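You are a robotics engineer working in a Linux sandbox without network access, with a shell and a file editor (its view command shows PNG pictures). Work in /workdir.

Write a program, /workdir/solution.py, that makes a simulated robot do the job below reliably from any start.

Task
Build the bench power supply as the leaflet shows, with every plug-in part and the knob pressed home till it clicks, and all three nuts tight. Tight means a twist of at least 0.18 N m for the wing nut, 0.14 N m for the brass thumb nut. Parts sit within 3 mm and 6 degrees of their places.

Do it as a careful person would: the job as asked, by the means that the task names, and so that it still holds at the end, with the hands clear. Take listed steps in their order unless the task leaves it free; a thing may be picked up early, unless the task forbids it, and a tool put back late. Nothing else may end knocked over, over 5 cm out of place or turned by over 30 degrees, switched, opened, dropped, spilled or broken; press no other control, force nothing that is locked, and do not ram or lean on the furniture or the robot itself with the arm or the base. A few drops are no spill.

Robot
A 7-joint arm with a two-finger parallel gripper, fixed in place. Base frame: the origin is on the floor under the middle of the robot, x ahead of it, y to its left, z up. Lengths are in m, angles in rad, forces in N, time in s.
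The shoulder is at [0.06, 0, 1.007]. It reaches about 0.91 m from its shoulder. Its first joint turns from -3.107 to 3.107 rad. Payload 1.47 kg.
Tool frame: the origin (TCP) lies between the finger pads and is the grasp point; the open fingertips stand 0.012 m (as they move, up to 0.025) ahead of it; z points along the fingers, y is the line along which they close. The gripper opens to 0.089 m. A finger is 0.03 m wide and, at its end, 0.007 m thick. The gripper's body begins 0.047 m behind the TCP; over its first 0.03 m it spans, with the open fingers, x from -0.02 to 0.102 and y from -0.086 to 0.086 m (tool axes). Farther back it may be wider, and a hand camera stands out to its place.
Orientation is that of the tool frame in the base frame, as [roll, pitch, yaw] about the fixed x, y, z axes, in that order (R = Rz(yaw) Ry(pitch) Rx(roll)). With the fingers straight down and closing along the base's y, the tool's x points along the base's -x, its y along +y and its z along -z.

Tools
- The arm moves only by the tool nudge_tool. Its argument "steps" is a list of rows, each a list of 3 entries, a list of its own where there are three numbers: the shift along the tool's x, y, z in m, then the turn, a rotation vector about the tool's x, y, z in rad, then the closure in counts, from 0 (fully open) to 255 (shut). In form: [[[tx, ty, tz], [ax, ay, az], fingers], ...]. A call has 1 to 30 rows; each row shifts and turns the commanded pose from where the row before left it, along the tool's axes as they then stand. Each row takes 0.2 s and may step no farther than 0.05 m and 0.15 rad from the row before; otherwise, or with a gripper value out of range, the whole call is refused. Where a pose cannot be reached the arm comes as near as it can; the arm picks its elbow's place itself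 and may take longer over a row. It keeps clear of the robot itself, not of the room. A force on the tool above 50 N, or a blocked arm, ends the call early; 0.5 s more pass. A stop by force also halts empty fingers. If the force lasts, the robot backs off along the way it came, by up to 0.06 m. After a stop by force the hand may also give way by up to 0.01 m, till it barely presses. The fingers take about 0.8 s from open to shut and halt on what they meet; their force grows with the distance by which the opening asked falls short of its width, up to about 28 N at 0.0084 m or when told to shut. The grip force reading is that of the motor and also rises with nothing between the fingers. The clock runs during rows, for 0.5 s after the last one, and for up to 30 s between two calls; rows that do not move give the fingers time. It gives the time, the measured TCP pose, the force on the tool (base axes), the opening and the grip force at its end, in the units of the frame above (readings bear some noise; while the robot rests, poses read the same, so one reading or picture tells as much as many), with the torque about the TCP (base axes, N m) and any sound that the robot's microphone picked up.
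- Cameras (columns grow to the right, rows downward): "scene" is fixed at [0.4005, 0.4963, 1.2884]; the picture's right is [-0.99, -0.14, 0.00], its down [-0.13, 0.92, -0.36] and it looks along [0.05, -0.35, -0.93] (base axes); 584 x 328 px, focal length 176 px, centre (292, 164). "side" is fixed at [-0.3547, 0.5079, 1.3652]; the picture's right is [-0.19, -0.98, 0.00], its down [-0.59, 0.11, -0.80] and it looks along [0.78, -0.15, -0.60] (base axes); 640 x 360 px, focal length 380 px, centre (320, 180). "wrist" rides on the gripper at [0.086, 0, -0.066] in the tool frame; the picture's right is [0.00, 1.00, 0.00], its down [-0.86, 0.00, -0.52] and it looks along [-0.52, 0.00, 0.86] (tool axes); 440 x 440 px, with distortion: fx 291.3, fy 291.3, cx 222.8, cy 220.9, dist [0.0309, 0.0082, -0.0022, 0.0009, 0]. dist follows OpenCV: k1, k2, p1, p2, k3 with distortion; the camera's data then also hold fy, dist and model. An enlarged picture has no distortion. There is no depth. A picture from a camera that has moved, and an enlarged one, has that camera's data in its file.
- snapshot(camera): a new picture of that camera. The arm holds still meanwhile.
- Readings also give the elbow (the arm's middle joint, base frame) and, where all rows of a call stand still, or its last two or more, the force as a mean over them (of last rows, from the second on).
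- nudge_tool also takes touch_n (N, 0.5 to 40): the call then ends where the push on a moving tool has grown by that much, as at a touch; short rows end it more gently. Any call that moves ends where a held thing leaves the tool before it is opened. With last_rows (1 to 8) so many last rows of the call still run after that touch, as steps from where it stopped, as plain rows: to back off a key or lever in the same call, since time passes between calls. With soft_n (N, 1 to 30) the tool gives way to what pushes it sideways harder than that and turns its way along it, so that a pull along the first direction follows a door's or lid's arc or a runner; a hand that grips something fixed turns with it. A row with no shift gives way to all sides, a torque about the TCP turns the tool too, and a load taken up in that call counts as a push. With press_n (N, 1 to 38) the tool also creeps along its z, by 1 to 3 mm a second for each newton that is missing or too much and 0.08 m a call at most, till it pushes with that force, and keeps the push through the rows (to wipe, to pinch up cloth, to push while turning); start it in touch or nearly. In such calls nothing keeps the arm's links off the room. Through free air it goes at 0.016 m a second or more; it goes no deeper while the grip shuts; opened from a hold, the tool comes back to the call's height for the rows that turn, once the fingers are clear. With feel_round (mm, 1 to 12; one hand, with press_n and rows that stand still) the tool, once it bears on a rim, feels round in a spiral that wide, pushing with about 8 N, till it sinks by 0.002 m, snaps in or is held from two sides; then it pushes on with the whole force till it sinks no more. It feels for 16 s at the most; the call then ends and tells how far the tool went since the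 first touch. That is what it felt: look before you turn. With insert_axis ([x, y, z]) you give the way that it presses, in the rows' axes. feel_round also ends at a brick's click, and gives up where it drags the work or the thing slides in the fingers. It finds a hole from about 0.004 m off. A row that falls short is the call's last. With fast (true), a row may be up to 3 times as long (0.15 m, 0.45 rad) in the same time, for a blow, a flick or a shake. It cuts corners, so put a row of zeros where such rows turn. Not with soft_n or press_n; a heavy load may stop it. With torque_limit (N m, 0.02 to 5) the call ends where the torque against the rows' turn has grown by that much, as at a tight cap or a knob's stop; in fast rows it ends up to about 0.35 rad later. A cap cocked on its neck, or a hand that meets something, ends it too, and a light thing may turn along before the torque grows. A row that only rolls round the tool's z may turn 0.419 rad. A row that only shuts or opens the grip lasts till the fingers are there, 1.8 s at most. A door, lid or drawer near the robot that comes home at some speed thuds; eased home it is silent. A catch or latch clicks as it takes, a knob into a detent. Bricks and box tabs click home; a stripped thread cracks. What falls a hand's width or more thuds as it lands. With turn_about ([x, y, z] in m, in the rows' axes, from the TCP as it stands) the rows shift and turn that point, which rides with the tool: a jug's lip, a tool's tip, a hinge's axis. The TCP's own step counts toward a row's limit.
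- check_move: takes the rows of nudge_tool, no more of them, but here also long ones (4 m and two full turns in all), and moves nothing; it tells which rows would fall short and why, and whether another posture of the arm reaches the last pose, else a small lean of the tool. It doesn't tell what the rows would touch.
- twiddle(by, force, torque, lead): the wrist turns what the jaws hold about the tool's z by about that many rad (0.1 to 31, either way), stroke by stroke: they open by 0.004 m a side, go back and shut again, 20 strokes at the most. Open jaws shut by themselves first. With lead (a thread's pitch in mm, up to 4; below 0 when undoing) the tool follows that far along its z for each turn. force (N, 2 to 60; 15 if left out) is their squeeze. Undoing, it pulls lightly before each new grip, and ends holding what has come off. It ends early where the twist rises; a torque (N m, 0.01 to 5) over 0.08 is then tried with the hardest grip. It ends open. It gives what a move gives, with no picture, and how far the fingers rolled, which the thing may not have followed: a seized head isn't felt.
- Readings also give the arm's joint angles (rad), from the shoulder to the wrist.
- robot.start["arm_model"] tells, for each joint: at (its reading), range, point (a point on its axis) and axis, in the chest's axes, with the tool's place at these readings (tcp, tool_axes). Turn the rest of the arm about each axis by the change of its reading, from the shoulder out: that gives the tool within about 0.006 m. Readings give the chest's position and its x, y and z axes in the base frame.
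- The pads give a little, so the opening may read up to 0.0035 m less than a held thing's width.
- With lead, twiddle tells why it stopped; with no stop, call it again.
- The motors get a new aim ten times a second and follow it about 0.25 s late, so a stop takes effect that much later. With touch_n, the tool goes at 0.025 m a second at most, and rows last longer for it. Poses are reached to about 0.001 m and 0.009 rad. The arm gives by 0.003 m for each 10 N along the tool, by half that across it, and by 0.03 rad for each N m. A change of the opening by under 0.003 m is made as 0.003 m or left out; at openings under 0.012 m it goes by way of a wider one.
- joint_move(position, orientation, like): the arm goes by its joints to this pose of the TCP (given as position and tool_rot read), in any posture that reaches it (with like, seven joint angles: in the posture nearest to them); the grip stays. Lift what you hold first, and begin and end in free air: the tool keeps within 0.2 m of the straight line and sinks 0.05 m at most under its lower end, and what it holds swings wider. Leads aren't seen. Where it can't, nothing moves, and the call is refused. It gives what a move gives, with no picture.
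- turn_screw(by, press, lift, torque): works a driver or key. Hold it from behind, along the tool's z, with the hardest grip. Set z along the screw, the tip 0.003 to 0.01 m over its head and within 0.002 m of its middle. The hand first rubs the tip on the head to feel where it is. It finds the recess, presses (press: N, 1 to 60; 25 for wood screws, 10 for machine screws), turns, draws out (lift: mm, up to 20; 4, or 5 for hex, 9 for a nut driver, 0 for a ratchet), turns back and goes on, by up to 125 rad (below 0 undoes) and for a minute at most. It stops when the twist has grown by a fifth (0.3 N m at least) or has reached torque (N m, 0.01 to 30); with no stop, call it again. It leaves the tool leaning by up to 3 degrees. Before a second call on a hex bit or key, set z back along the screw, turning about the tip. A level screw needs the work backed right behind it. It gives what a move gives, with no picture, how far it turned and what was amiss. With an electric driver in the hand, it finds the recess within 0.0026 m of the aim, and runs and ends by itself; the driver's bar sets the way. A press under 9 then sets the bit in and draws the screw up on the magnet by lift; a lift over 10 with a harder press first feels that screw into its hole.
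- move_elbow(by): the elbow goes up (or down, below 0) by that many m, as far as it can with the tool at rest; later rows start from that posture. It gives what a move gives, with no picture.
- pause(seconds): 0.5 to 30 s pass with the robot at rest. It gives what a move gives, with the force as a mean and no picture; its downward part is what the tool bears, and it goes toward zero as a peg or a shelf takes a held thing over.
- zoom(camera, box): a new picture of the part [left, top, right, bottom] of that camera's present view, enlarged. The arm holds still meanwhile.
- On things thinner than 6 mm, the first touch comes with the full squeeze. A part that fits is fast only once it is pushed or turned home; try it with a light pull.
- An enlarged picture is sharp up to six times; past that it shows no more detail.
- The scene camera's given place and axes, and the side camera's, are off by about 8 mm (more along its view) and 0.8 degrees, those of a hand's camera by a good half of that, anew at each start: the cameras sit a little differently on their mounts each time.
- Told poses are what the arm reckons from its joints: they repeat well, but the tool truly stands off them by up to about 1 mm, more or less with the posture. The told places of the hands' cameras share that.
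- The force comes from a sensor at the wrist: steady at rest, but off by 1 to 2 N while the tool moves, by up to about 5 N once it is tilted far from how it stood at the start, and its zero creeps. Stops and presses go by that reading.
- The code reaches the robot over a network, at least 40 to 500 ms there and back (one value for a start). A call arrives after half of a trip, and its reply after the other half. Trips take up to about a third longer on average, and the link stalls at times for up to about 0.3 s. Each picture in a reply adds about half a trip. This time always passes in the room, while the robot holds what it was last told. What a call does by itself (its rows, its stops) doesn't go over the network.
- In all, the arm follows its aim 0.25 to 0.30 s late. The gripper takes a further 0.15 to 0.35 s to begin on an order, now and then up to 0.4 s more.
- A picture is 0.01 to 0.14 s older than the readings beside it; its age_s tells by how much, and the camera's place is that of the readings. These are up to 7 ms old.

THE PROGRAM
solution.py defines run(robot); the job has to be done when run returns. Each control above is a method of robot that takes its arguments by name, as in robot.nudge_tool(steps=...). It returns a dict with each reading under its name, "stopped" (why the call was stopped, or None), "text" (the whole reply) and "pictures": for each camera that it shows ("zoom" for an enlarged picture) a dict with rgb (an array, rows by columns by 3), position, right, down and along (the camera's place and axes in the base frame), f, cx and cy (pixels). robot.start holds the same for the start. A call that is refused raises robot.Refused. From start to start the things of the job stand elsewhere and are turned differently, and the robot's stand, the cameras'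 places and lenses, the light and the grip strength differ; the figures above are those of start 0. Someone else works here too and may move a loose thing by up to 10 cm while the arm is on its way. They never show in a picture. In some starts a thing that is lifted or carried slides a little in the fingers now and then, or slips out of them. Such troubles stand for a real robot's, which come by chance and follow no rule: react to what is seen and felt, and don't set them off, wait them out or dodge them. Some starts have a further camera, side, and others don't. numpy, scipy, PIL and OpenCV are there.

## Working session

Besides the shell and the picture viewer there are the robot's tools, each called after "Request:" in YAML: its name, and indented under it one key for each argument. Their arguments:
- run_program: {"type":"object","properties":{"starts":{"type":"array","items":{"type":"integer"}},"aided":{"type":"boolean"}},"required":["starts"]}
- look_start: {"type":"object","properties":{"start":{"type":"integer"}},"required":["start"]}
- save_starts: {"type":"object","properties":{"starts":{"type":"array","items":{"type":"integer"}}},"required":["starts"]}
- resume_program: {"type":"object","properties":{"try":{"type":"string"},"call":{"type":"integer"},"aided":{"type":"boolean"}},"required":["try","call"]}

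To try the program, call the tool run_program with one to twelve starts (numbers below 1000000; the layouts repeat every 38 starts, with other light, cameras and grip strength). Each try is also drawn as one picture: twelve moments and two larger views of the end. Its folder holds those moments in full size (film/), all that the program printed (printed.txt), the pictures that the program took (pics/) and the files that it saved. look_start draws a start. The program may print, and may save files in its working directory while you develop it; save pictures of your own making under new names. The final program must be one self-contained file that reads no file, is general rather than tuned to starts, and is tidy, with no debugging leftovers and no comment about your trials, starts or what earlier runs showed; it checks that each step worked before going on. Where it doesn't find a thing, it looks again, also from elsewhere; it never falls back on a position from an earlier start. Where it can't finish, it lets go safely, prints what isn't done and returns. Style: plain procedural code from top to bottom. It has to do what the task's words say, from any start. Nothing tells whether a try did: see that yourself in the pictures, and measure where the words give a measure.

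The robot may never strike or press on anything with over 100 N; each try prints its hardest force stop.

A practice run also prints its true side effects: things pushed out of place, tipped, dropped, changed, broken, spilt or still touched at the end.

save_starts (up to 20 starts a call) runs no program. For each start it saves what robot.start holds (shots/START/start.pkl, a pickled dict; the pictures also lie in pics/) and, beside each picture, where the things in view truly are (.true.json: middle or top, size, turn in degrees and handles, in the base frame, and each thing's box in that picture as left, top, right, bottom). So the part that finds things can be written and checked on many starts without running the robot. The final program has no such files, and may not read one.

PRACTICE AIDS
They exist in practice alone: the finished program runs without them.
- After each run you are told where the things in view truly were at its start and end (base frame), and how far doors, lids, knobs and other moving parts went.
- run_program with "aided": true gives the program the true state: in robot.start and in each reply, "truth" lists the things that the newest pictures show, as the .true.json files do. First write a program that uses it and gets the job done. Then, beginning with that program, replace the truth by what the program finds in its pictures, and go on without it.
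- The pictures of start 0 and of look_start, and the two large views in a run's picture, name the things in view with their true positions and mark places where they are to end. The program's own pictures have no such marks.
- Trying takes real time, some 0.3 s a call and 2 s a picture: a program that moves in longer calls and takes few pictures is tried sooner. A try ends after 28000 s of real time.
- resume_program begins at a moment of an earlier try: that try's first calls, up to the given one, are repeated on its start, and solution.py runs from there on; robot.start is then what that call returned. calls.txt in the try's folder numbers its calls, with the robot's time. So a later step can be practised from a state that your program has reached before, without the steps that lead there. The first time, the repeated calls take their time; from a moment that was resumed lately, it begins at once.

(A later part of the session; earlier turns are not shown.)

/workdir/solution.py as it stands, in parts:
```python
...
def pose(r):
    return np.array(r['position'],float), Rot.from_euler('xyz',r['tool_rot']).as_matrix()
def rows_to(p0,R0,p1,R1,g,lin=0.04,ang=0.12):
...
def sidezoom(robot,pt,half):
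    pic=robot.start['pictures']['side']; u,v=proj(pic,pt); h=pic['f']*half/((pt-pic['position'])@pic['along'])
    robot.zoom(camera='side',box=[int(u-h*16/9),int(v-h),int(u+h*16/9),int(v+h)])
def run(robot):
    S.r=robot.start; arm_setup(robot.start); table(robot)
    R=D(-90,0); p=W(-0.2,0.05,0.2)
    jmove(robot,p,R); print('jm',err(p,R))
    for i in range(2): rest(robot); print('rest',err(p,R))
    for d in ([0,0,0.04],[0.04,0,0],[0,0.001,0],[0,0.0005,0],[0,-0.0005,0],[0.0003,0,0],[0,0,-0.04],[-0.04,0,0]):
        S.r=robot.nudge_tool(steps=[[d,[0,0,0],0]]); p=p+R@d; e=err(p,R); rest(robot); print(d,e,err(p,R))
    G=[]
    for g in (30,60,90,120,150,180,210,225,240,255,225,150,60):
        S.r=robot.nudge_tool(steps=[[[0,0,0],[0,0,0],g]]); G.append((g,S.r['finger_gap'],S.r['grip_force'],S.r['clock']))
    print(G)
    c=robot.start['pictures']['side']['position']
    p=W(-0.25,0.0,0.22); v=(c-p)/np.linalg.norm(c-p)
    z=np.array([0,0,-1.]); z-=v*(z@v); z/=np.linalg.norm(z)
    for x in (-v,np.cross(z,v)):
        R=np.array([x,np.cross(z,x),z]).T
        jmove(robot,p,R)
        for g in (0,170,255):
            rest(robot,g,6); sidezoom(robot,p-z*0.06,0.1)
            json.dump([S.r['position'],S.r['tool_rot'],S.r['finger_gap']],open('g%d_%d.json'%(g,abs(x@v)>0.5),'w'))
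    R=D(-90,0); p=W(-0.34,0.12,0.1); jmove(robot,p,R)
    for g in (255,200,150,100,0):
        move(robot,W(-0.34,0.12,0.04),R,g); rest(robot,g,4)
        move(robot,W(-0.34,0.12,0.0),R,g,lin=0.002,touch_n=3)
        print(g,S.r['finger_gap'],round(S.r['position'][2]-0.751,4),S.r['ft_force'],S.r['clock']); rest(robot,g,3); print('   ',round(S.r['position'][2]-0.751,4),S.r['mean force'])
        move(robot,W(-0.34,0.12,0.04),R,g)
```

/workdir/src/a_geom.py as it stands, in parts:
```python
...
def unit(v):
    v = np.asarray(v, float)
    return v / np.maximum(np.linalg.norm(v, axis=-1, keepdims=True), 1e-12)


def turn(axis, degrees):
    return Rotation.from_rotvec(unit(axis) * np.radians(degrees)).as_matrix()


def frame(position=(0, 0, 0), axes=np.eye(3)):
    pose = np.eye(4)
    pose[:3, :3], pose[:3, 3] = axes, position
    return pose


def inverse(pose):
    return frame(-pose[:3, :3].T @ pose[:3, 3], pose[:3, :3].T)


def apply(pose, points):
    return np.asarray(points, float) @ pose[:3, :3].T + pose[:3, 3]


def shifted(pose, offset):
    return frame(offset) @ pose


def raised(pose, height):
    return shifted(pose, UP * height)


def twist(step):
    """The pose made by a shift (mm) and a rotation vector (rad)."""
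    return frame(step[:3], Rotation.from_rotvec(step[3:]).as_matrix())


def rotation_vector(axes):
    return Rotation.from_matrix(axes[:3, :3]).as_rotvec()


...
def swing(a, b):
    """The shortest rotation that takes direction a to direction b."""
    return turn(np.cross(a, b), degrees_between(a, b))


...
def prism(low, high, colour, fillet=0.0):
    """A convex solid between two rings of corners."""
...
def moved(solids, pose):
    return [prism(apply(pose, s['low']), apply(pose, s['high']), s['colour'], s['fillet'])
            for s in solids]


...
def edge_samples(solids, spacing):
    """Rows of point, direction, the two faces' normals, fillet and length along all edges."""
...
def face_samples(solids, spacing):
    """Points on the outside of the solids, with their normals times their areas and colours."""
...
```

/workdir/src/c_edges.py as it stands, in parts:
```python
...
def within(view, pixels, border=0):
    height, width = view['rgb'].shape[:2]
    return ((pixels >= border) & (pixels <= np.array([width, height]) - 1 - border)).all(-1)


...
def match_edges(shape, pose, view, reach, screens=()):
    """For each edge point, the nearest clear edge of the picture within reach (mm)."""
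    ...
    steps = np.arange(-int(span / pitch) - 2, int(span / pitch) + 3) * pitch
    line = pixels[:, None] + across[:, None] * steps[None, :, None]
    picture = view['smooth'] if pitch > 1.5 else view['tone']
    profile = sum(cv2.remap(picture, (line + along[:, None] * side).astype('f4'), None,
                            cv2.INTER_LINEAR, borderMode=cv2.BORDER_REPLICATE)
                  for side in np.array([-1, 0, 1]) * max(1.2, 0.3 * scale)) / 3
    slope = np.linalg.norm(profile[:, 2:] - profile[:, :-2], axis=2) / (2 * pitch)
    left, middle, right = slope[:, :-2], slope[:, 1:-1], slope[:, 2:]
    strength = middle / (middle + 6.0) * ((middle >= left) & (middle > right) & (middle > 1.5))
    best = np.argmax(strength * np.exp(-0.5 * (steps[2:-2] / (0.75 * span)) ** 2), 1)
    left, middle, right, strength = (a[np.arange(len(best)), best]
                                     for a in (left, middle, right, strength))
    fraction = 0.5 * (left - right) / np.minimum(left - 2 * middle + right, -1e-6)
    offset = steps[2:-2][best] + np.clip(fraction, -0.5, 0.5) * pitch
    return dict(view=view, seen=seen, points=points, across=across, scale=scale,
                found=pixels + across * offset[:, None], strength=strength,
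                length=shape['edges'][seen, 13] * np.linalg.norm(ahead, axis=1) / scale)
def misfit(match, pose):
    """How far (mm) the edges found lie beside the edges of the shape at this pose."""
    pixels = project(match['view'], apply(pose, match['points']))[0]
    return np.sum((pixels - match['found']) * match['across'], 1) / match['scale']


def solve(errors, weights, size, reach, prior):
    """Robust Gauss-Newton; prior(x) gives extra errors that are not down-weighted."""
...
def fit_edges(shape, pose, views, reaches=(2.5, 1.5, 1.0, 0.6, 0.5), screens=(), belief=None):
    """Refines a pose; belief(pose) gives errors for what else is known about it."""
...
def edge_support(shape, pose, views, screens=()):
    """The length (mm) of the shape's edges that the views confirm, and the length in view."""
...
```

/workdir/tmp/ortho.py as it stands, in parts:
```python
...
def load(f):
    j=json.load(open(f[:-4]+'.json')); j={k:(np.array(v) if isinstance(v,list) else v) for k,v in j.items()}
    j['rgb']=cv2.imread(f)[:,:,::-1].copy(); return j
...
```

```bash
cd /workdir
cat > src/b_models.py <<'E'


# ---------------------------------------------------------------- the kit and the bench
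# A part's frame has its origin in the middle of the face it sits on, and its axes as mounted.

def pins(x, y, places):
    return [box(x, y, (-6, 0), 'steel', at=place) for place in places]


def hole(diameter, z, at=(0, 0), colour='hole'):
    return rod(diameter, (z - 0.05, z + 0.05), colour, at=at, sides=16)


def relay(colour):
    return [box(21, 28, (0, 5), 'black', 0.7), box(21, 28, (5, 34), colour, 0.7),
            box(12.4, 4, (34, 34.8), 'black', at=(0, 9)),
            *pins(5, 1.6, [(-5, 6.3), (5, 6.3)]), *pins(1.6, 5.6, [(0, -7)])]


def fuse(colour):
    return [box(29, 9, (0, 19), colour, 0.7), box(29, 10.2, (19, 22), colour, 0.5),
            *pins(8, 1.6, [(-8.5, 0), (8.5, 0)])]


def wing(side):
    ring = [(5, 2.3), (8.9, 2.3), (16, 10.3), (16, 16.7), (10, 16.7), (5, 8.2)]
    return prism([(side * x, -1.5, z) for x, z in ring], [(side * x, 1.5, z) for x, z in ring],
                 'steel')


def kind(solids, colour, symmetry, grips, **more):
    """symmetry: like turns about z (0 if round). grips: closing axis, width, z from and to,
    half breadth of the face that the pads meet."""
    return dict(solids=solids, colour=colour, symmetry=symmetry, grips=grips, **more)


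RELAY_GRIPS = [('y', 28, 0, 34, 10.5), ('x', 21, 0, 34, 14)]
FUSE_GRIPS = [('y', 10.2, 0, 22, 14.5), ('x', 29, 0, 22, 4.5)]
KINDS = {
    'rubber pad': kind([rod(54, (0, 2.6), 'rubber', 0.4, sides=32), hole(7, 2.6), hole(7, 0)],
                       'rubber', 0, [('x', 54, 0, 2.6, 0)], reversible=True),
    'transformer': kind([rod(50.2, (0, 4), 'copper', top=58.2, sides=32),
                         rod(58.2, (4, 24), 'copper', sides=32),
                         rod(58.2, (24, 28), 'copper', top=50.2, sides=32),
                         rod(28, (-0.05, 28.05), 'core')],
                        'copper', 0, [('x', 58.2, 4, 24, 0), ('z', 28, 14, 14, 25)],
                        reversible=True),
    'clamp disc': kind([rod(48, (0, 2), 'black', sides=32), rod(47.4, (2, 6), 'steel', 0.3, sides=32),
                        hole(7, 6), hole(7, 0)], 'steel', 0, [('x', 48, 0, 6, 0)]),
    'wing nut': kind([rod(13.6, (0, 8.5), 'steel', 0.5), hole(6.5, 0), hole(6.5, 8.5),
                      wing(-1), wing(1)],
                     'steel', 2, [('x', 32, 10.3, 16.7, 1.5), ('y', 13.6, 0, 8.5, 0)]),
    'capacitor': kind([rod(25, (0, 2), 'blue', 1.0), rod(25.3, (2, 6), 'steel'),
                       rod(25, (6, 31), 'blue'), rod(25.3, (31, 35), 'yellow'),
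                       rod(25, (35, 42), 'blue', 1.2), rod(19.8, (42, 42.1), 'steel')],
                      'blue', 0, [('x', 25.3, 2, 41, 0), ('z', 42, 21, 21, 9)]),
    'rectifier': kind([box(28, 28, (0, 11), 'black', 0.8), box(28, 28, (11, 14), 'steel'),
                       *[box(1.6, 28, (14, 30), 'steel', at=(x, 0))
                         for x in np.linspace(-13.2, 13.2, 6)],
                       *pins(6, 1.6, [(-8, -8), (8, -8), (-8, 8), (8, 8)])],
                      'steel', 2, [('x', 28, 0, 30, 14), ('y', 28, 0, 30, 14)]),
    'terminal block': kind([box(13, 31, (0, 23), 'green', 0.7),
                            *pins(2, 2, [(0, -10), (0, 0), (0, 10)]),
                            *[rod(5.6, (23, 23.3), 'steel', at=(0, y), sides=12) for y in (-10, 0, 10)]],
                           'green', 2, [('x', 13, 0, 23, 15.5), ('y', 31, 0, 23, 6.5)],
                           holders=[(345, 30)]),
    'regulator card': kind([box(10, 60, (0, 10), 'black', 0.3),
                            box(2, 58, (10, 52), 'card', at=(-3.2, 0)),
                            box(9, 26, (14, 48), 'black', 0.3, at=(2.3, 14.2)),
                            *[box(7.3, 9, (37, 47), 'blue', 0.7, at=(1.45, y)) for y in (-8.2, -20.4)],
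                            *pins(1.6, 17, [(0, 14)]), *pins(1.6, 27, [(0, -13)])],
                           'card', 1, [('y', 58, 12, 52, 1), ('x', 11, 14, 48, 24)],
                           holders=[(344, 130)]),
    'orange relay': kind(relay('orange'), 'orange', 1, RELAY_GRIPS),
    'white relay': kind(relay('white'), 'white', 1, RELAY_GRIPS),
    'purple relay': kind(relay('purple'), 'purple', 1, RELAY_GRIPS),
    'red fuse': kind(fuse('red'), 'red', 2, FUSE_GRIPS, holders=[(-200, 90), (-200, 145)]),
    'yellow fuse': kind(fuse('yellow'), 'yellow', 2, FUSE_GRIPS, holders=[(-200, 90), (-200, 145)]),
    'spacer': kind([rod(14, (0, 35), 'white'), hole(5.8, 0), hole(5.8, 35)], 'white', 0,
                   [('x', 14, 0, 35, 0), ('z', 35, 17.5, 17.5, 5)], reversible=True),
    'meter panel': kind([box(180, 40, (0, 6), 'black'), box(52, 28, (6, 13), 'white', 0.5, at=(-22, 0)),
                         box(44, 20, (13, 13.05), 'red', at=(-22, 0)),
                         rod(11.6, (6, 8), 'steel', at=(34, 0), sides=12),
                         rod(6, (8, 17.3), 'steel', 0.7, at=(34, 0), sides=16),
                         hole(6.3, 6, (-75, 0)), hole(6.3, 6, (75, 0))],
                        'black', 1, [('y', 40, 0, 6, 20)]),
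    'knob': kind([rod(22.1, (0, 10.5), 'red'), rod(22.1, (10.5, 14.5), 'red'),
                  rod(22.1, (14.5, 17), 'red', top=19), hole(6.5, 0)],
                 'red', 0, [('x', 22.1, 0, 15, 0), ('z', 17, 8.5, 8.5, 8)]),
    'thumb nut': kind([rod(12.7, (0, 3), 'brass'), rod(20, (3, 13), 'brass', 0.5),
                       hole(5.6, 0), hole(5.6, 13)],
                      'brass', 0, [('x', 20, 3, 13, 0), ('z', 13, 6.5, 6.5, 5)]),
}

# The leaflet's steps in their order: the part, its seat on the board, and how it is fixed.
LEAFLET = [
    ('rubber pad', (-97, 209, 12), 'thread'), ('transformer', (-97, 209, 14.6), 'thread'),
    ('clamp disc', (-97, 209, 42.6), 'thread'), ('wing nut', (-97, 209, 48.6), 'screw'),
    ('capacitor', (20, 216, 12), 'plug'), ('capacitor', (64, 216, 12), 'plug'),
    ('rectifier', (-30, 216, 20), 'plug'),
    ('terminal block', (116, 132, 20), 'plug'), ('regulator card', (116, 206, 20), 'plug'),
    ('purple relay', (64, 158, 20), 'plug'), ('white relay', (26, 158, 20), 'plug'),
    ('orange relay', (-12, 158, 20), 'plug'),
    ('yellow fuse', (-62, 144, 20), 'plug'), ('red fuse', (-108, 144, 20), 'plug'),
    ('spacer', (-75, 100, 12), 'thread'), ('spacer', (75, 100, 12), 'thread'),
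    ('meter panel', (0, 100, 47), 'thread'),
    ('knob', (34, 100, 55), 'plug'),
    ('thumb nut', (-75, 100, 53), 'screw'), ('thumb nut', (75, 100, 53), 'screw'),
]

BOARD_MIDDLE = np.array([0.0, 162.3, 12.0])
SOCKETS = [
    *[box(26.8, 33.8, (12, 28), 'black', at=(x, 158)) for x in (-12, 26, 64)],
    *[box(34.8, 14.8, (12, 28), 'black', at=(x, 144)) for x in (-108, -62)],
    box(33.8, 33.8, (12, 28), 'white', at=(-30, 216)),
    box(15.8, 65.8, (12, 28), 'white', at=(116, 206)),
    box(18.8, 36.8, (12, 28), 'card', at=(116, 132)),
    *[rod(31.2, (12, 24.2), 'mirror', at=(x, 216)) for x in (20, 64)],
    *[hole(28.7, 24.2, (x, 216), 'mirror') for x in (20, 64)],
    *[rod(4.9, (12, 59), 'mirror', 1.0, at=(x, 100), sides=12) for x in (-75, 75)],
    rod(5.9, (12, 57), 'mirror', 1.0, at=(-97, 209), sides=12),
]
BOARD = [box(268, 170, (0, 10), 'steel', at=BOARD_MIDDLE[:2]),
         box(262, 164, (10, 12), 'board', at=BOARD_MIDDLE[:2])]
HOLDERS = [
    *[box(27, 34, (0, 8), 'black', at=(x, 215)) for x in (200, 260, 320)],
    *[box(35, 15, (0, 8), 'black', at=(-200, y)) for y in (90, 145)],
    box(19, 37, (0, 8), 'black', at=(345, 30)), box(34, 34, (0, 8), 'black', at=(-265, 210)),
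    box(16, 66, (0, 8), 'black', at=(344, 130)),
]
RESTS = [
    *[box(20, 8, (0, 6), 'wood', at=(x, y)) for x in (-124, 124) for y in (73, 251.5)],
    *[box(8, 20, (0, 6), 'wood', at=(x, y)) for x in (-139, 139) for y in (86, 238.5)],
    *[rod(5.5, (0, 10), 'wood', at=(x, 69), sides=8) for x in (187, 241)],
    *[rod(30, (0, 10), 'wood', at=(-340, y)) for y in (30, 210)],
    *[rod(5.5, (10, 18), 'wood', at=(-340, y), sides=8) for y in (30, 210)],
    *[box(12, 40, (0, 10), 'wood', at=(x, 0)) for x in (-50, 50)],
]
DESK_TOP = -11.0
GROUND = [box(1310, 600, (-30, DESK_TOP - 0.1), 'wood', at=(211, 218)),
          box(872, 590, (-20, DESK_TOP), 'mat', at=(-2, 217)),
          box(792, 305, (DESK_TOP, -0.1), 'wood', at=(0, 108.5)),
          box(786, 299, (-1, 0), 'plate', at=(0, 108.5))]
FURNITURE = [
    prism([(-214, 277, -11), (214, 277, -11), (214, 430, -11), (-214, 430, -11)],
          [(-214, 423, 255), (214, 423, 255), (214, 430, 255), (-214, 430, 255)], 'any'),
    box(290, 230, (-11, 82), 'any', at=(365, 390)), box(225, 215, (-11, 75), 'any', at=(-335, 400)),
    box(190, 215, (-11, 28), 'any', at=(600, 100)), box(300, 300, (-11, 36), 'any', at=(572, -237)),
    box(240, 260, (-11, 150), 'any', at=(600, -240)), box(1400, 40, (-11, 900), 'any', at=(100, 530)),
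]


def make_shape(solids, spacing):
    corners = np.vstack([np.vstack([s['low'], s['high']]) for s in solids])
    middle = (corners.min(0) + corners.max(0)) / 2
    return dict(solids=solids, edges=edge_samples(solids, spacing), corners=corners, middle=middle,
                radius=np.linalg.norm(corners - middle, axis=1).max())


def make_parts():
    """One record for each part of the leaflet; its pose is None until it has been found."""
    shapes = {}
    for name, info in KINDS.items():
        shape = make_shape(info['solids'], 2.5 if name == 'meter panel' else 1.2)
        area = np.linalg.norm(face_samples(info['solids'], 5)[1], axis=1).sum()
        shapes[name] = {**info, **shape, 'name': name,
                        'faces': face_samples(info['solids'], np.sqrt(area / 500))}
    return [dict(name=name, shape=shapes[name], pose=None, mounted=False) for name, _, _ in LEAFLET]


def middle_of(part):
    return apply(part['pose'], part['shape']['middle'])


def solids_of(parts):
    return [s for p in parts if p['pose'] is not None for s in moved(p['shape']['solids'], p['pose'])]


def others(job, part=None):
    return [p for p in job['parts'] if p is not part and p is not job['held']]


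def fixtures(job):
    return HOLDERS + RESTS + moved(BOARD + SOCKETS, job['board'])


# ---------------------------------------------------------------- the hand

OPEN = 89.0
LENS = frame((86, 0, -66), np.array([[0, 1, 0], [-0.8563, 0, -0.5165], [-0.5165, 0, 0.8563]]).T)


def tip_depth(gap):
    """How far the fingertips stand ahead of the TCP."""
    return 25.0 - 0.0108 * (gap / 2 - 9.8) ** 2


def finger_solids(gap):
    tip, solids = tip_depth(gap), []
    for side in (-1, 1):
        solids += [box(32, 8, (tip - 40, tip + 0.5), 'any', at=(0, side * (gap / 2 + 3.5))),
                   box(19, 8, (tip - 45, tip - 7), 'any', at=(0, side * (gap / 2 + 10.5))),
                   box(30, 45, (-80, tip - 39), 'any', at=(0, side * (gap / 2 + 24)))]
    return solids


def lattice(xs, ys, zs):
    return np.stack(np.meshgrid(xs, ys, zs), -1).reshape(-1, 3).astype(float)


def finger_points(width, gap):
    """Points round the fingers as they close from this gap on a thing of this width."""
    tip = max(tip_depth(width), tip_depth(gap))
    pad = np.linspace(width / 2 + 0.7, gap / 2 + 7, 5)
    back = gap / 2 + np.array([10.5, 13.5])
    one = np.vstack([
        lattice(np.linspace(-13.5, 13.5, 10), pad, [tip]),
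        lattice([-15.5, 15.5], pad, tip - np.array([2, 5, 8, 12, 16, 21, 27, 33, 39])),
        lattice([-7, -2, 2, 7], back, [tip - 8]),
        lattice([-8.5, 8.5], back, tip - np.array([11, 17, 24, 32])),
        *[lattice([-14, 0, 14], [gap / 2 + y], [tip - z])
          for y, z in ((10, 40), (17, 42), (23, 49), (30, 53), (37, 55), (44, 58))]])
    return np.vstack([one, one * [1, -1, 1]])


BODY_POINTS = np.vstack([
    lattice(np.linspace(-23, 23, 5), np.linspace(-48, 48, 9), [-47]),
    *[lattice([-x, x], np.linspace(-48, 48, 9), [z]) for x, z in ((27, -62), (30, -80), (36, -115))],
    lattice([-54, -42], [-18, -6, 6, 18], [-79, -100, -121]),
    *[lattice([x], [-12, 0, 12], [z])
      for x, z in ((74, -76), (84, -67), (94, -61), (101, -72), (108, -83), (60, -92), (48, -102))],
    *[lattice([50 * np.cos(a)], [50 * np.sin(a)], [-150, -190]) for a in np.arange(12) * np.pi / 6]])


# ---------------------------------------------------------------- room to move

MAP_CORNER = np.array([-620.0, -300.0])
MAP_SIZE = (860, 1340)
MARGINS = (0.7, 1.5, 3.0, 5.0)


def draw_heights(heights, solids):
    for s in solids:
        corners = np.vstack([s['low'], s['high']])[:, :2] - MAP_CORNER
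        x0, y0 = np.maximum(np.floor(corners.min(0)).astype(int), 0)
        x1, y1 = np.minimum(np.ceil(corners.max(0)).astype(int) + 1, MAP_SIZE[::-1])
        if x1 <= x0 or y1 <= y0:
            continue
        x, y = np.meshgrid(np.arange(x0, x1) + MAP_CORNER[0], np.arange(y0, y1) + MAP_CORNER[1])
        top, bottom = np.full(x.shape, 1e4), np.full(x.shape, -1e4)
        for (nx, ny, nz), offset in zip(s['normals'], s['offsets']):
            level = (offset + 0.3 * np.hypot(nx, ny) - nx * x - ny * y) / (nz if abs(nz) > 1e-6 else 1e-6)
            top, bottom = (np.minimum(top, level), bottom) if nz >= -1e-6 else (top, np.maximum(bottom, level))
        patch = heights[y0:y1, x0:x1]
        patch[:] = np.where(top >= bottom, np.maximum(patch, top), patch)
    return heights


def widen(heights, margin):
    reach = int(np.ceil(margin))
    x, y = np.meshgrid(*[np.arange(-reach, reach + 1)] * 2)
    return cv2.dilate(heights, (np.hypot(x, y) <= margin + 0.35).astype('u1'))


def height_maps(job, part=None):
    """The height of all things but this part and the held one, widened by each of the margins."""
    heights = draw_heights(job['ground'].copy(), fixtures(job) + solids_of(others(job, part)))
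    return {margin: widen(heights, margin) for margin in (*MARGINS, 9.0)}


def height_at(heights, points):
    cells = (points[..., :2] - (MAP_CORNER - 0.5)).astype(int)
    return heights[np.clip(cells[..., 1], 0, MAP_SIZE[0] - 1), np.clip(cells[..., 0], 0, MAP_SIZE[1] - 1)]


def headroom(heights, poses, points):
    """How far the points could sink, at each of the poses, before they touch."""
    poses = np.asarray(poses)
    placed = points @ np.swapaxes(poses[..., :3, :3], -1, -2) + poses[..., None, :3, 3]
    return (placed[..., 2] - height_at(heights, placed)).min(-1)
E
cat > src/e_arm.py <<'E'


# ---------------------------------------------------------------- the arm

class Setback(Exception):
    """A step did not work; the message says what was seen or felt."""


def arm_model(start):
    model, chest = start['arm_model'], np.array(start['chest position'])
    return dict(at=np.array(model['at']), range=np.array(model['range']),
                points=(np.array(model['point']) + chest) * 1000, axes=unit(model['axis']),
                tool=told_pose(start))


def told_pose(reply):
    return frame(np.array(reply['position']) * 1000,
                 Rotation.from_euler('xyz', reply['tool_rot']).as_matrix())


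def tool_pose(job):
    return inverse(job['bench']) @ told_pose(job['reply'])


def shoulder(job):
    return apply(inverse(job['bench']), job['arm']['points'][0])


def forward(job, angles):
    """The tool's pose and each joint's point and axis, in the bench frame."""
    arm, pose = job['arm'], inverse(job['bench'])
    turns = Rotation.from_rotvec(arm['axes'] * (angles - arm['at'])[:, None]).as_matrix()
    points, axes = np.zeros((7, 3)), np.zeros((7, 3))
    for i, (point, rotation) in enumerate(zip(arm['points'], turns)):
        points[i], axes[i] = apply(pose, point), pose[:3, :3] @ arm['axes'][i]
        pose = pose @ frame(point - rotation @ point, rotation)
    return pose @ arm['tool'], points, axes


def posture(job, pose, roll_limit=2.75):
    """Joint angles for the pose with the elbow up and clear of the room, or None."""
    x, y = apply(job['bench'], pose[:3, 3] - 250 * pose[:3, 2])[:2] - job['arm']['points'][0, :2]
    angles = np.array([np.arctan2(y, x), 0.0, 0.0, 1.7, 0.0, 1.2, 0.0])
    low, high = job['arm']['range'].T + [[0.08], [-0.08]]
    low[[3, 4, 6]], high[[4, 6]] = (0.35, -2.2, -9), (2.2, 9)
    now = forward(job, angles)[0]
    relative = now[:3, :3].T @ swing(pose[:3, 2], now[:3, 2]) @ pose[:3, :3]
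    angles[6] = np.arctan2(relative[1, 0], relative[0, 0])
    for _ in range(30):
        now, points, axes = forward(job, angles)
        error = np.r_[(pose - now)[:3, 3] / 300, rotation_vector(pose[:3, :3] @ now[:3, :3].T)]
        if np.linalg.norm(error) < 1e-3:
            angles[6] = (angles[6] + np.pi) % (2 * np.pi) - np.pi
            links = np.vstack([np.linspace(points[3], points[5], 6), points[6]])
            clear = (links[:, 2] - 60 > height_at(job['skyline'], links)).all()
            return angles if clear and abs(angles[6]) < roll_limit else None
        slopes = np.vstack([np.cross(axes, now[:3, 3] - points).T / 300, axes.T]) * [1, 1, 0.3, 1, 1, 1, 1]
        step = slopes.T @ np.linalg.solve(slopes @ slopes.T + 3e-4 * np.eye(6), error)
        step[2] *= 0.3
        angles = np.clip(angles + step * min(1.0, 0.5 / np.abs(step).max()), low, high)
    return None


def note_reply(job, reply):
    job['reply'] = reply
    if reply['stopped']:
        job['aim'] = tool_pose(job)
    return reply


def counts(gap):
    return int(np.clip(round(255 * (1 - gap / OPEN)), 0, 255))


def rows_through(job, poses, stride):
    rows, last = [], job['aim']
    for pose in poses:
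        shift, spin = (pose - last)[:3, 3], rotation_vector(last[:3, :3].T @ pose[:3, :3])
        count = int(max(np.linalg.norm(shift) / stride, np.linalg.norm(spin) / 0.14)) + 1
        for k in range(count):
            axes = last[:3, :3] @ Rotation.from_rotvec(spin * k / count).as_matrix()
            rows.append([(axes.T @ shift / count / 1000).tolist(), (spin / count).tolist(),
                         counts(job['gap'])])
        last = pose
    return rows


def glide(job, *poses, stride=40.0, **options):
    """Straight moves through the poses; gives the reason for a stop, or None."""
    rows = rows_through(job, poses, stride)
    job['aim'] = poses[-1]
    for first in range(0, len(rows), 30):
        reply = note_reply(job, job['robot'].nudge_tool(steps=rows[first:first + 30], **options))
        if reply['stopped']:
            return reply['stopped']
    return None


def travel(job, *poses, stride=40.0):
    """A move through free air, which has to arrive."""
    stopped = glide(job, *poses, stride=stride)
    if stopped:
        raise Setback(f'the move was stopped: {stopped}')
    if np.linalg.norm((tool_pose(job) - poses[-1])[:3, 3]) > 6:
        job['aim'] = tool_pose(job)
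        raise Setback('the arm fell short of its aim')


def set_gap(job, gap):
    job['gap'] = gap
    return glide(job, job['aim'])


def swing_to(job, pose, angles):
    """A move by the joints, high over the bench."""
    told = job['bench'] @ pose
    try:
        reply = job['robot'].joint_move(
            position=(told[:3, 3] / 1000).tolist(), like=angles.tolist(),
            orientation=Rotation.from_matrix(told[:3, :3]).as_euler('xyz').tolist())
    except job['robot'].Refused as refusal:
        raise Setback(f'no way to the pose: {refusal}') from None
    job['aim'] = pose
    if note_reply(job, reply)['stopped']:
        raise Setback(f'the move was stopped: {reply["stopped"]}')


def hand_points(job):
    gap = job['reply']['finger_gap'] * 1000
    points = [finger_points(gap, gap), BODY_POINTS]
    if job['held']:
        points.append(apply(job['in hand'], job['held']['shape']['edges'][::4, :3]))
    return np.vstack(points)


def go(job, goal, maps):
    """Up, across and down to a pose. A load is carried low, on a straight line if the arm can."""
    angles = posture(job, goal, 2.95)
    if angles is None:
        raise Setback('the pose is out of reach')
    start, now, points = job['aim'], np.array(job['reply']['joint angles']), hand_points(job)
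    count = int(max(np.linalg.norm((goal - start)[:2, 3]) / 36, np.abs(angles - now).sum() / 0.3,
                    np.abs(angles - now).max() / 0.13)) + 2
    arc = np.array([forward(job, now + (angles - now) * s)[0] for s in np.linspace(0, 1, count)])
    line = arc.copy()
    line[:, :3, 3] = np.linspace(start[:3, 3], goal[:3, 3], count)
    line[0], line[-1] = start, goal
    between = np.concatenate([[shifted(a, (b - a)[:3, 3] * s) for a, b in zip(line, line[1:])]
                              for s in (0, 0.33, 0.67, 1)])
    if job['held'] or np.abs(angles - now).max() < 0.25:
        if headroom(maps[9.0], between, points).min() < 10:
            line[:, 2, 3] = (between[:, 2, 3] + 12 - headroom(maps[9.0], between, points)).max()
        line[1:-1, 2, 3] = np.maximum(line[1:-1, 2, 3], line[[0, -1], 2, 3].min())
        if follows(job, line):
            for leg in ([line[0]], line[1:], [goal]):
                if not np.allclose(leg[-1], job['aim'], atol=0.01) or len(leg) > 1:
                    travel(job, *leg)
            return
    lift = max(0.0, 45 - min(headroom(maps[9.0], arc, points).min(),
                             headroom(maps[9.0], between, points).min()))
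    if lift > 0:
        travel(job, raised(start, lift))
    swing_to(job, raised(goal, lift), angles)
    if lift > 0:
        travel(job, goal)


def follows(job, poses):
    """Whether the arm can follow straight moves through the poses."""
    return True
E
cat > src/f_look.py <<'E'


# ---------------------------------------------------------------- looking

def camera_of(job, told):
    return inverse(job['bench']) @ told @ job['mount']


def make_view(job, picture):
    axes = Rotation.from_matrix(np.array([picture['right'], picture['down'], picture['along']]).T)
    told = frame(np.array(picture['position']) * 1000, axes.as_matrix())
    tone = picture['rgb'].astype('f4')
    gap = job['reply']['finger_gap'] * 1000
    return dict(rgb=picture['rgb'], f=picture['f'], told=told, camera=camera_of(job, told),
                centre=np.array([picture['cx'], picture['cy']]) - 0.5, tool=tool_pose(job),
                tone=cv2.GaussianBlur(tone, (0, 0), 0.7), smooth=cv2.GaussianBlur(tone, (0, 0), 1.6),
                screens=moved(finger_solids(gap), tool_pose(job)))


def look(job, target=None, radius=None):
    """An enlarged picture of the hand's camera, of all within the radius round the target."""
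    lens = job['robot'].start['pictures']['wrist']
    size = lens['rgb'].shape[0]
    half, middle = size / 2, np.array([size, size]) / 2
    if target is not None:
        x, y, z = apply(inverse(tool_pose(job) @ LENS @ job['mount']), target)
        half = np.clip(lens['f'] * radius * np.linalg.norm([x, y, z]) / z ** 2, size / 12, half)
        middle = np.clip(np.array([x, y]) * lens['f'] / z + [lens['cx'], lens['cy']], half, size - half)
    (left, top), side = (middle - half).astype(int).tolist(), int(2 * half)
    reply = job['robot'].zoom(camera='wrist', box=[left, top, left + side, top + side])
    return make_view(job, reply['pictures']['zoom'])


def viewpoint(target, eye, heading, dip=8.0):
    """The tool pose that puts the camera at the eye, on the heading's side of the hand."""
    along = unit(target - eye)
    right = unit(np.cross(heading, along))
    axes = np.array([right, np.cross(along, right), along]).T @ turn((1, 0, 0), -dip)
    return frame(eye, axes) @ inverse(LENS)


def go_to_see(job, target, distance, bearing, slant, maps):
    """Brings the camera near the wanted line of sight; bearing 0 is from beyond the target."""
    outward = unit((target - shoulder(job)) * [1, 1, 0])
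    wanted = turn(UP, bearing) @ (outward * np.sin(np.radians(slant)) + UP * np.cos(np.radians(slant)))
    for retreat in (0.0, 0.15, 0.3, 0.45, 0.6):
        eye = target + unit(wanted - outward * retreat) * distance
        side = (bearing + 180) % 360 - 180
        for yaw in (np.clip(side, -110, 110) if slant > 25 else 0, np.clip(side, -50, 50), 0):
            pose = viewpoint(target, eye, turn(UP, yaw) @ outward)
            if headroom(maps[9.0], pose, hand_points(job)) > 20 and posture(job, pose) is not None:
                go(job, pose, maps)
                return
    raise Setback('no place to look from')


def board_in(view):
    """The board's pose, from the orange oblong on the blue plate in a wide picture, or None."""
    red, green, blue = np.moveaxis(view['tone'] + 5, 2, 0)
    orange = ((red > 1.3 * green) & (green > 1.35 * blue)).astype('u1')
    plate = (blue > 1.12 * red) & (blue > 0.98 * green)
    orange = cv2.morphologyEx(orange, cv2.MORPH_CLOSE, np.ones((5, 5)))
    eye, axes = view['camera'][:3, 3], view['camera'][:3, :3]
    for contour in sorted(cv2.findContours(orange, cv2.RETR_EXTERNAL, cv2.CHAIN_APPROX_NONE)[0],
                          key=cv2.contourArea, reverse=True)[:5]:
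        patch = cv2.fillConvexPoly(np.zeros_like(orange), cv2.convexHull(contour), 1)
        border = cv2.dilate(patch, np.ones((21, 21))) > cv2.dilate(patch, np.ones((7, 7)))
        if patch.sum() < 2000 or plate[border].mean() < 0.35 or not within(view, contour, 2).all():
            continue
        rays = np.c_[(contour[:, 0] - view['centre']) / view['f'], np.ones(len(contour))] @ axes.T
        middle, sides, angle = cv2.minAreaRect((1000 * rays[:, :2] / -rays[:, 2:]).astype('f4'))
        if 1.45 < max(sides) / min(sides) < 1.75:
            drop = 1000 * (262 + 164) / sum(sides)
            place = eye + np.r_[np.array(middle) / 1000, -1] * drop
            return frame(place, turn(UP, angle + 90 * (sides[1] > sides[0])))
    return None


def level(pose):
    return pose[:2, 2] * 2000


def find_bench(job):
    """Looks round from high up for the board, and makes it the origin of the bench frame."""
    sockets, centre = job['sockets'], shoulder(job)
    for radius, height in ((470, 260), (380, 330), (560, 220)):
        for bearing in (22, -25, 65, -70):
            outward = turn(UP, bearing) @ [1, 0, 0]
            eye = centre + outward * (radius - 60) + UP * height
            pose = viewpoint(centre + outward * radius - UP * 250, eye, outward)
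            angles = posture(job, pose)
            if angles is None:
                continue
            if job['aim'][2, 3] < centre[2] + 80:
                travel(job, raised(job['aim'], centre[2] + 80 - job['aim'][2, 3]))
            swing_to(job, pose, angles)
            board = board_in(look(job))
            if board is None:
                continue
            view = look(job, board[:3, 3], 170)
            guesses = [fit_edges(sockets, board @ frame(axes=turn(UP, yaw)) @ frame(-BOARD_MIDDLE),
                                 [view], (8, 6, 4, 3, 2, 1.5), belief=level) for yaw in (0, 180)]
            support = [np.divide(*edge_support(sockets, guess, [view])) for guess in guesses]
            if max(support) > 0.4:
                move_frame(job, guesses[np.argmax(support)])
                job['skyline'] = widen(job['ground'], 45)
                return
    raise Setback('the board is nowhere to be seen')


def move_frame(job, change):
    job['bench'] = job['bench'] @ change
    job['aim'] = inverse(change) @ job['aim']


def calibrate(job):
    """Finds how the camera sits on its mount, and the board's pose, from views all round it."""
    sockets, maps, views = job['sockets'], height_maps(job), []
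    for bearing, slant in ((0, 0), (100, 42), (60, 30), (180, 15), (-60, 30), (-100, 42)):
        go_to_see(job, BOARD_MIDDLE, 290, bearing, slant, maps)
        views.append(look(job, BOARD_MIDDLE, 125))
    poses = [fit_edges(sockets, frame(), [v], (8, 6, 4, 3, 2, 1.5, 1), belief=level) for v in views]
    for reach in (1.0, 1.0, 1.0, 0.8, 0.6):
        matches = [match_edges(sockets, p, v, reach, v['screens']) for p, v in zip(poses, views)]

        def errors(x):
            return np.concatenate([
                misfit({**m, 'view': {**v, 'camera': v['camera'] @ twist(x[6:])}}, twist(x[:6]))
                for m, v in zip(matches, views)])

        weights = np.concatenate([m['strength'] * m['length'] for m in matches])
        step = solve(errors, weights, 12, max(reach, 4 * np.median(np.abs(errors(np.zeros(12))))),
                     lambda x: x * np.tile([0.3, 0.3, 0.3, 100, 100, 100], 2))
        job['mount'] = job['mount'] @ twist(step[6:])
        move_frame(job, twist(step[:6]))
        for view in views:
            view['screens'] = moved(view['screens'], inverse(twist(step[:6])))
            view['camera'] = camera_of(job, view['told'])
        poses = [frame()] * len(views)
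    support = [np.divide(*edge_support(sockets, frame(), [view])) for view in views]
    debug('calibrate', np.round(support, 2), np.round(job['mount'][:3, 3], 2), np.round(np.degrees(rotation_vector(job['mount'])), 2), np.round(job['bench'][:3, 3], 2), np.round(np.degrees(rotation_vector(job['bench'])), 2))
    if np.median(support) < 0.5:
        raise Setback('the views of the board do not agree')


ZONES = {'left': (-285, 100, 0), 'right': (325, 100, 0), 'middle': (10, 100, 0)}


def survey_views(job, zone):
    """Pictures of a third of the desk, in four tiles from each of two sides."""
    middle, maps, views = np.array(ZONES[zone], float), height_maps(job), []
    for bearing in (-90, 90):
        go_to_see(job, middle, 400, bearing, 18, maps)
        views += [look(job, middle + (x, y, 0), 100) for x in (-88, 88) for y in (-90, 90)]
    return views


def new_job(robot):
    ground = draw_heights(np.full(MAP_SIZE, DESK_TOP, 'f4'), GROUND + FURNITURE)
    job = dict(robot=robot, reply=robot.start, arm=arm_model(robot.start), gap=OPEN,
               bench=frame(), board=frame(), mount=frame(), aim=told_pose(robot.start),
               parts=make_parts(), held=None, sockets=make_shape(SOCKETS, 2.5),
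               ground=ground, skyline=np.full(MAP_SIZE, -1e4, 'f4'))
    return job
E
cat > src/y_debug.py <<'E'


import pickle, time
LOGF = []
def debug(*a):
    if not LOGF: LOGF.append(open('log.txt', 'w'))
    print(*a, file=LOGF[0], flush=True)
def slim(v):
    return {k: x for k, x in v.items() if k in ('rgb', 'f', 'told', 'camera', 'centre', 'tool', 'screens')}
E
cat > src/z_survey.py <<'E'
def run(robot):
    t=time.time()
    job = new_job(robot)
    find_bench(job); debug('bench',np.round(job['bench'][:3,3],1),job['reply']['clock'],time.time()-t,time.process_time())
    calibrate(job); debug(job['reply']['clock'],time.time()-t,time.process_time())
    V = {z: [slim(v) for v in survey_views(job, z)] for z in ('left', 'right')}
    debug(job['reply']['clock'],time.time()-t,time.process_time())
    maps=height_maps(job)
    go_to_see(job,np.array([0,310,50.]),330,180,20,maps); V['leaf']=[slim(look(job,np.array([150,305,35.]),60))]
    pickle.dump(dict(V=V, bench=job['bench'], mount=job['mount']), open('survey.pkl', 'wb'))
    debug('check', robot.check_move(steps=[[[0,0,-0.01],[0,0,0],0]]))
    debug('check', robot.check_move(steps=[[[0,0,-0.01],[0,0,0],0],[[0,0,0],[0,0,3.1],0],[[0,0,0],[0,0,1.1],0],[[0,0,-0.9],[0,0,0],0]]))
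E
cat > build.sh <<'E'
#!/bin/bash
# build.sh MAIN : concatenates the sources, with src/MAIN.py as the last piece
cd /workdir; cat src/[a-x]_*.py src/y_debug.py src/$1.py > solution.py
E
chmod +x build.sh; ./build.sh z_survey; python3 -c "
import pickle,time
from solution import *
class R: start=pickle.load(open('shots/0/start.pkl','rb'))
t=time.time(); job=new_job(R); print(time.time()-t)
t=time.time(); m=height_maps(job); print(time.time()-t)
c=shoulder(job); o=turn(UP,22)@[1,0,0]
p=viewpoint(c+o*470-UP*250,c+o*410+UP*260,o); print(np.round(p,2))
t=time.time(); print(posture(job,p),time.time()-t)
print(np.round(LENS,3), make_view(job,R.start['pictures']['wrist'])['told'].round(3), (tool_pose(job)@LENS).round(3))
"
```

```text
0.46658849716186523
0.04732370376586914
[[-8.90000e-01 -3.70000e-01 -2.60000e-01  4.99480e+02]
 [-3.60000e-01  9.30000e-01 -1.10000e-01  1.77420e+02]
 [ 2.80000e-01 -0.00000e+00 -9.60000e-01  1.17942e+03]
 [ 0.00000e+00  0.00000e+00  0.00000e+00  1.00000e+00]]
None 0.0019524097442626953
[[  0.     -0.856  -0.516  86.   ]
 [  1.      0.      0.      0.   ]
 [  0.     -0.516   0.856 -66.   ]
 [  0.      0.      0.      1.   ]] [[-1.000e-03  8.560e-01  5.170e-01  3.612e+02]
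 [ 1.000e+00  1.000e-03  1.000e-03 -1.206e+02]
 [ 0.000e+00  5.170e-01 -8.560e-01  1.104e+03]
 [ 0.000e+00  0.000e+00  0.000e+00  1.000e+00]] [[-2.00000e-03  8.56000e-01  5.16000e-01  3.60900e+02]
 [ 1.00000e+00  1.00000e-03  1.00000e-03 -1.21476e+02]
 [ 1.00000e-03  5.16000e-01 -8.56000e-01  1.10270e+03]
 [ 0.00000e+00  0.00000e+00  0.00000e+00  1.00000e+00]]
```

```bash
cd /workdir && ls -R src tmp | head -80 && cat build.sh && wc -l src/*
```

```text
src:
a_geom.py
b_models.py
c_edges.py
e_arm.py
f_look.py
y_debug.py
z_survey.py

tmp:
V0.pkl
cal0.npy
cal0_rigid.npy
calib0.py
close.py
dims.py
dims1.py
dims2.py
dims3.py
dims4.py
dims5.py
grip.py
lib0.py
m_a.png
m_b.png
m_c.png
mont.py
mosaic.py
ortho.py
t.png
t2.png
t3.png
tab.py
tile.py
tri.py
#!/bin/bash
# build.sh MAIN : concatenates the sources, with src/MAIN.py as the last piece
cd /workdir; cat src/[a-x]_*.py src/y_debug.py src/$1.py > solution.py
  153 src/a_geom.py
  280 src/b_models.py
  115 src/c_edges.py
  170 src/e_arm.py
  164 src/f_look.py
    9 src/y_debug.py
   12 src/z_survey.py
  903 total
```

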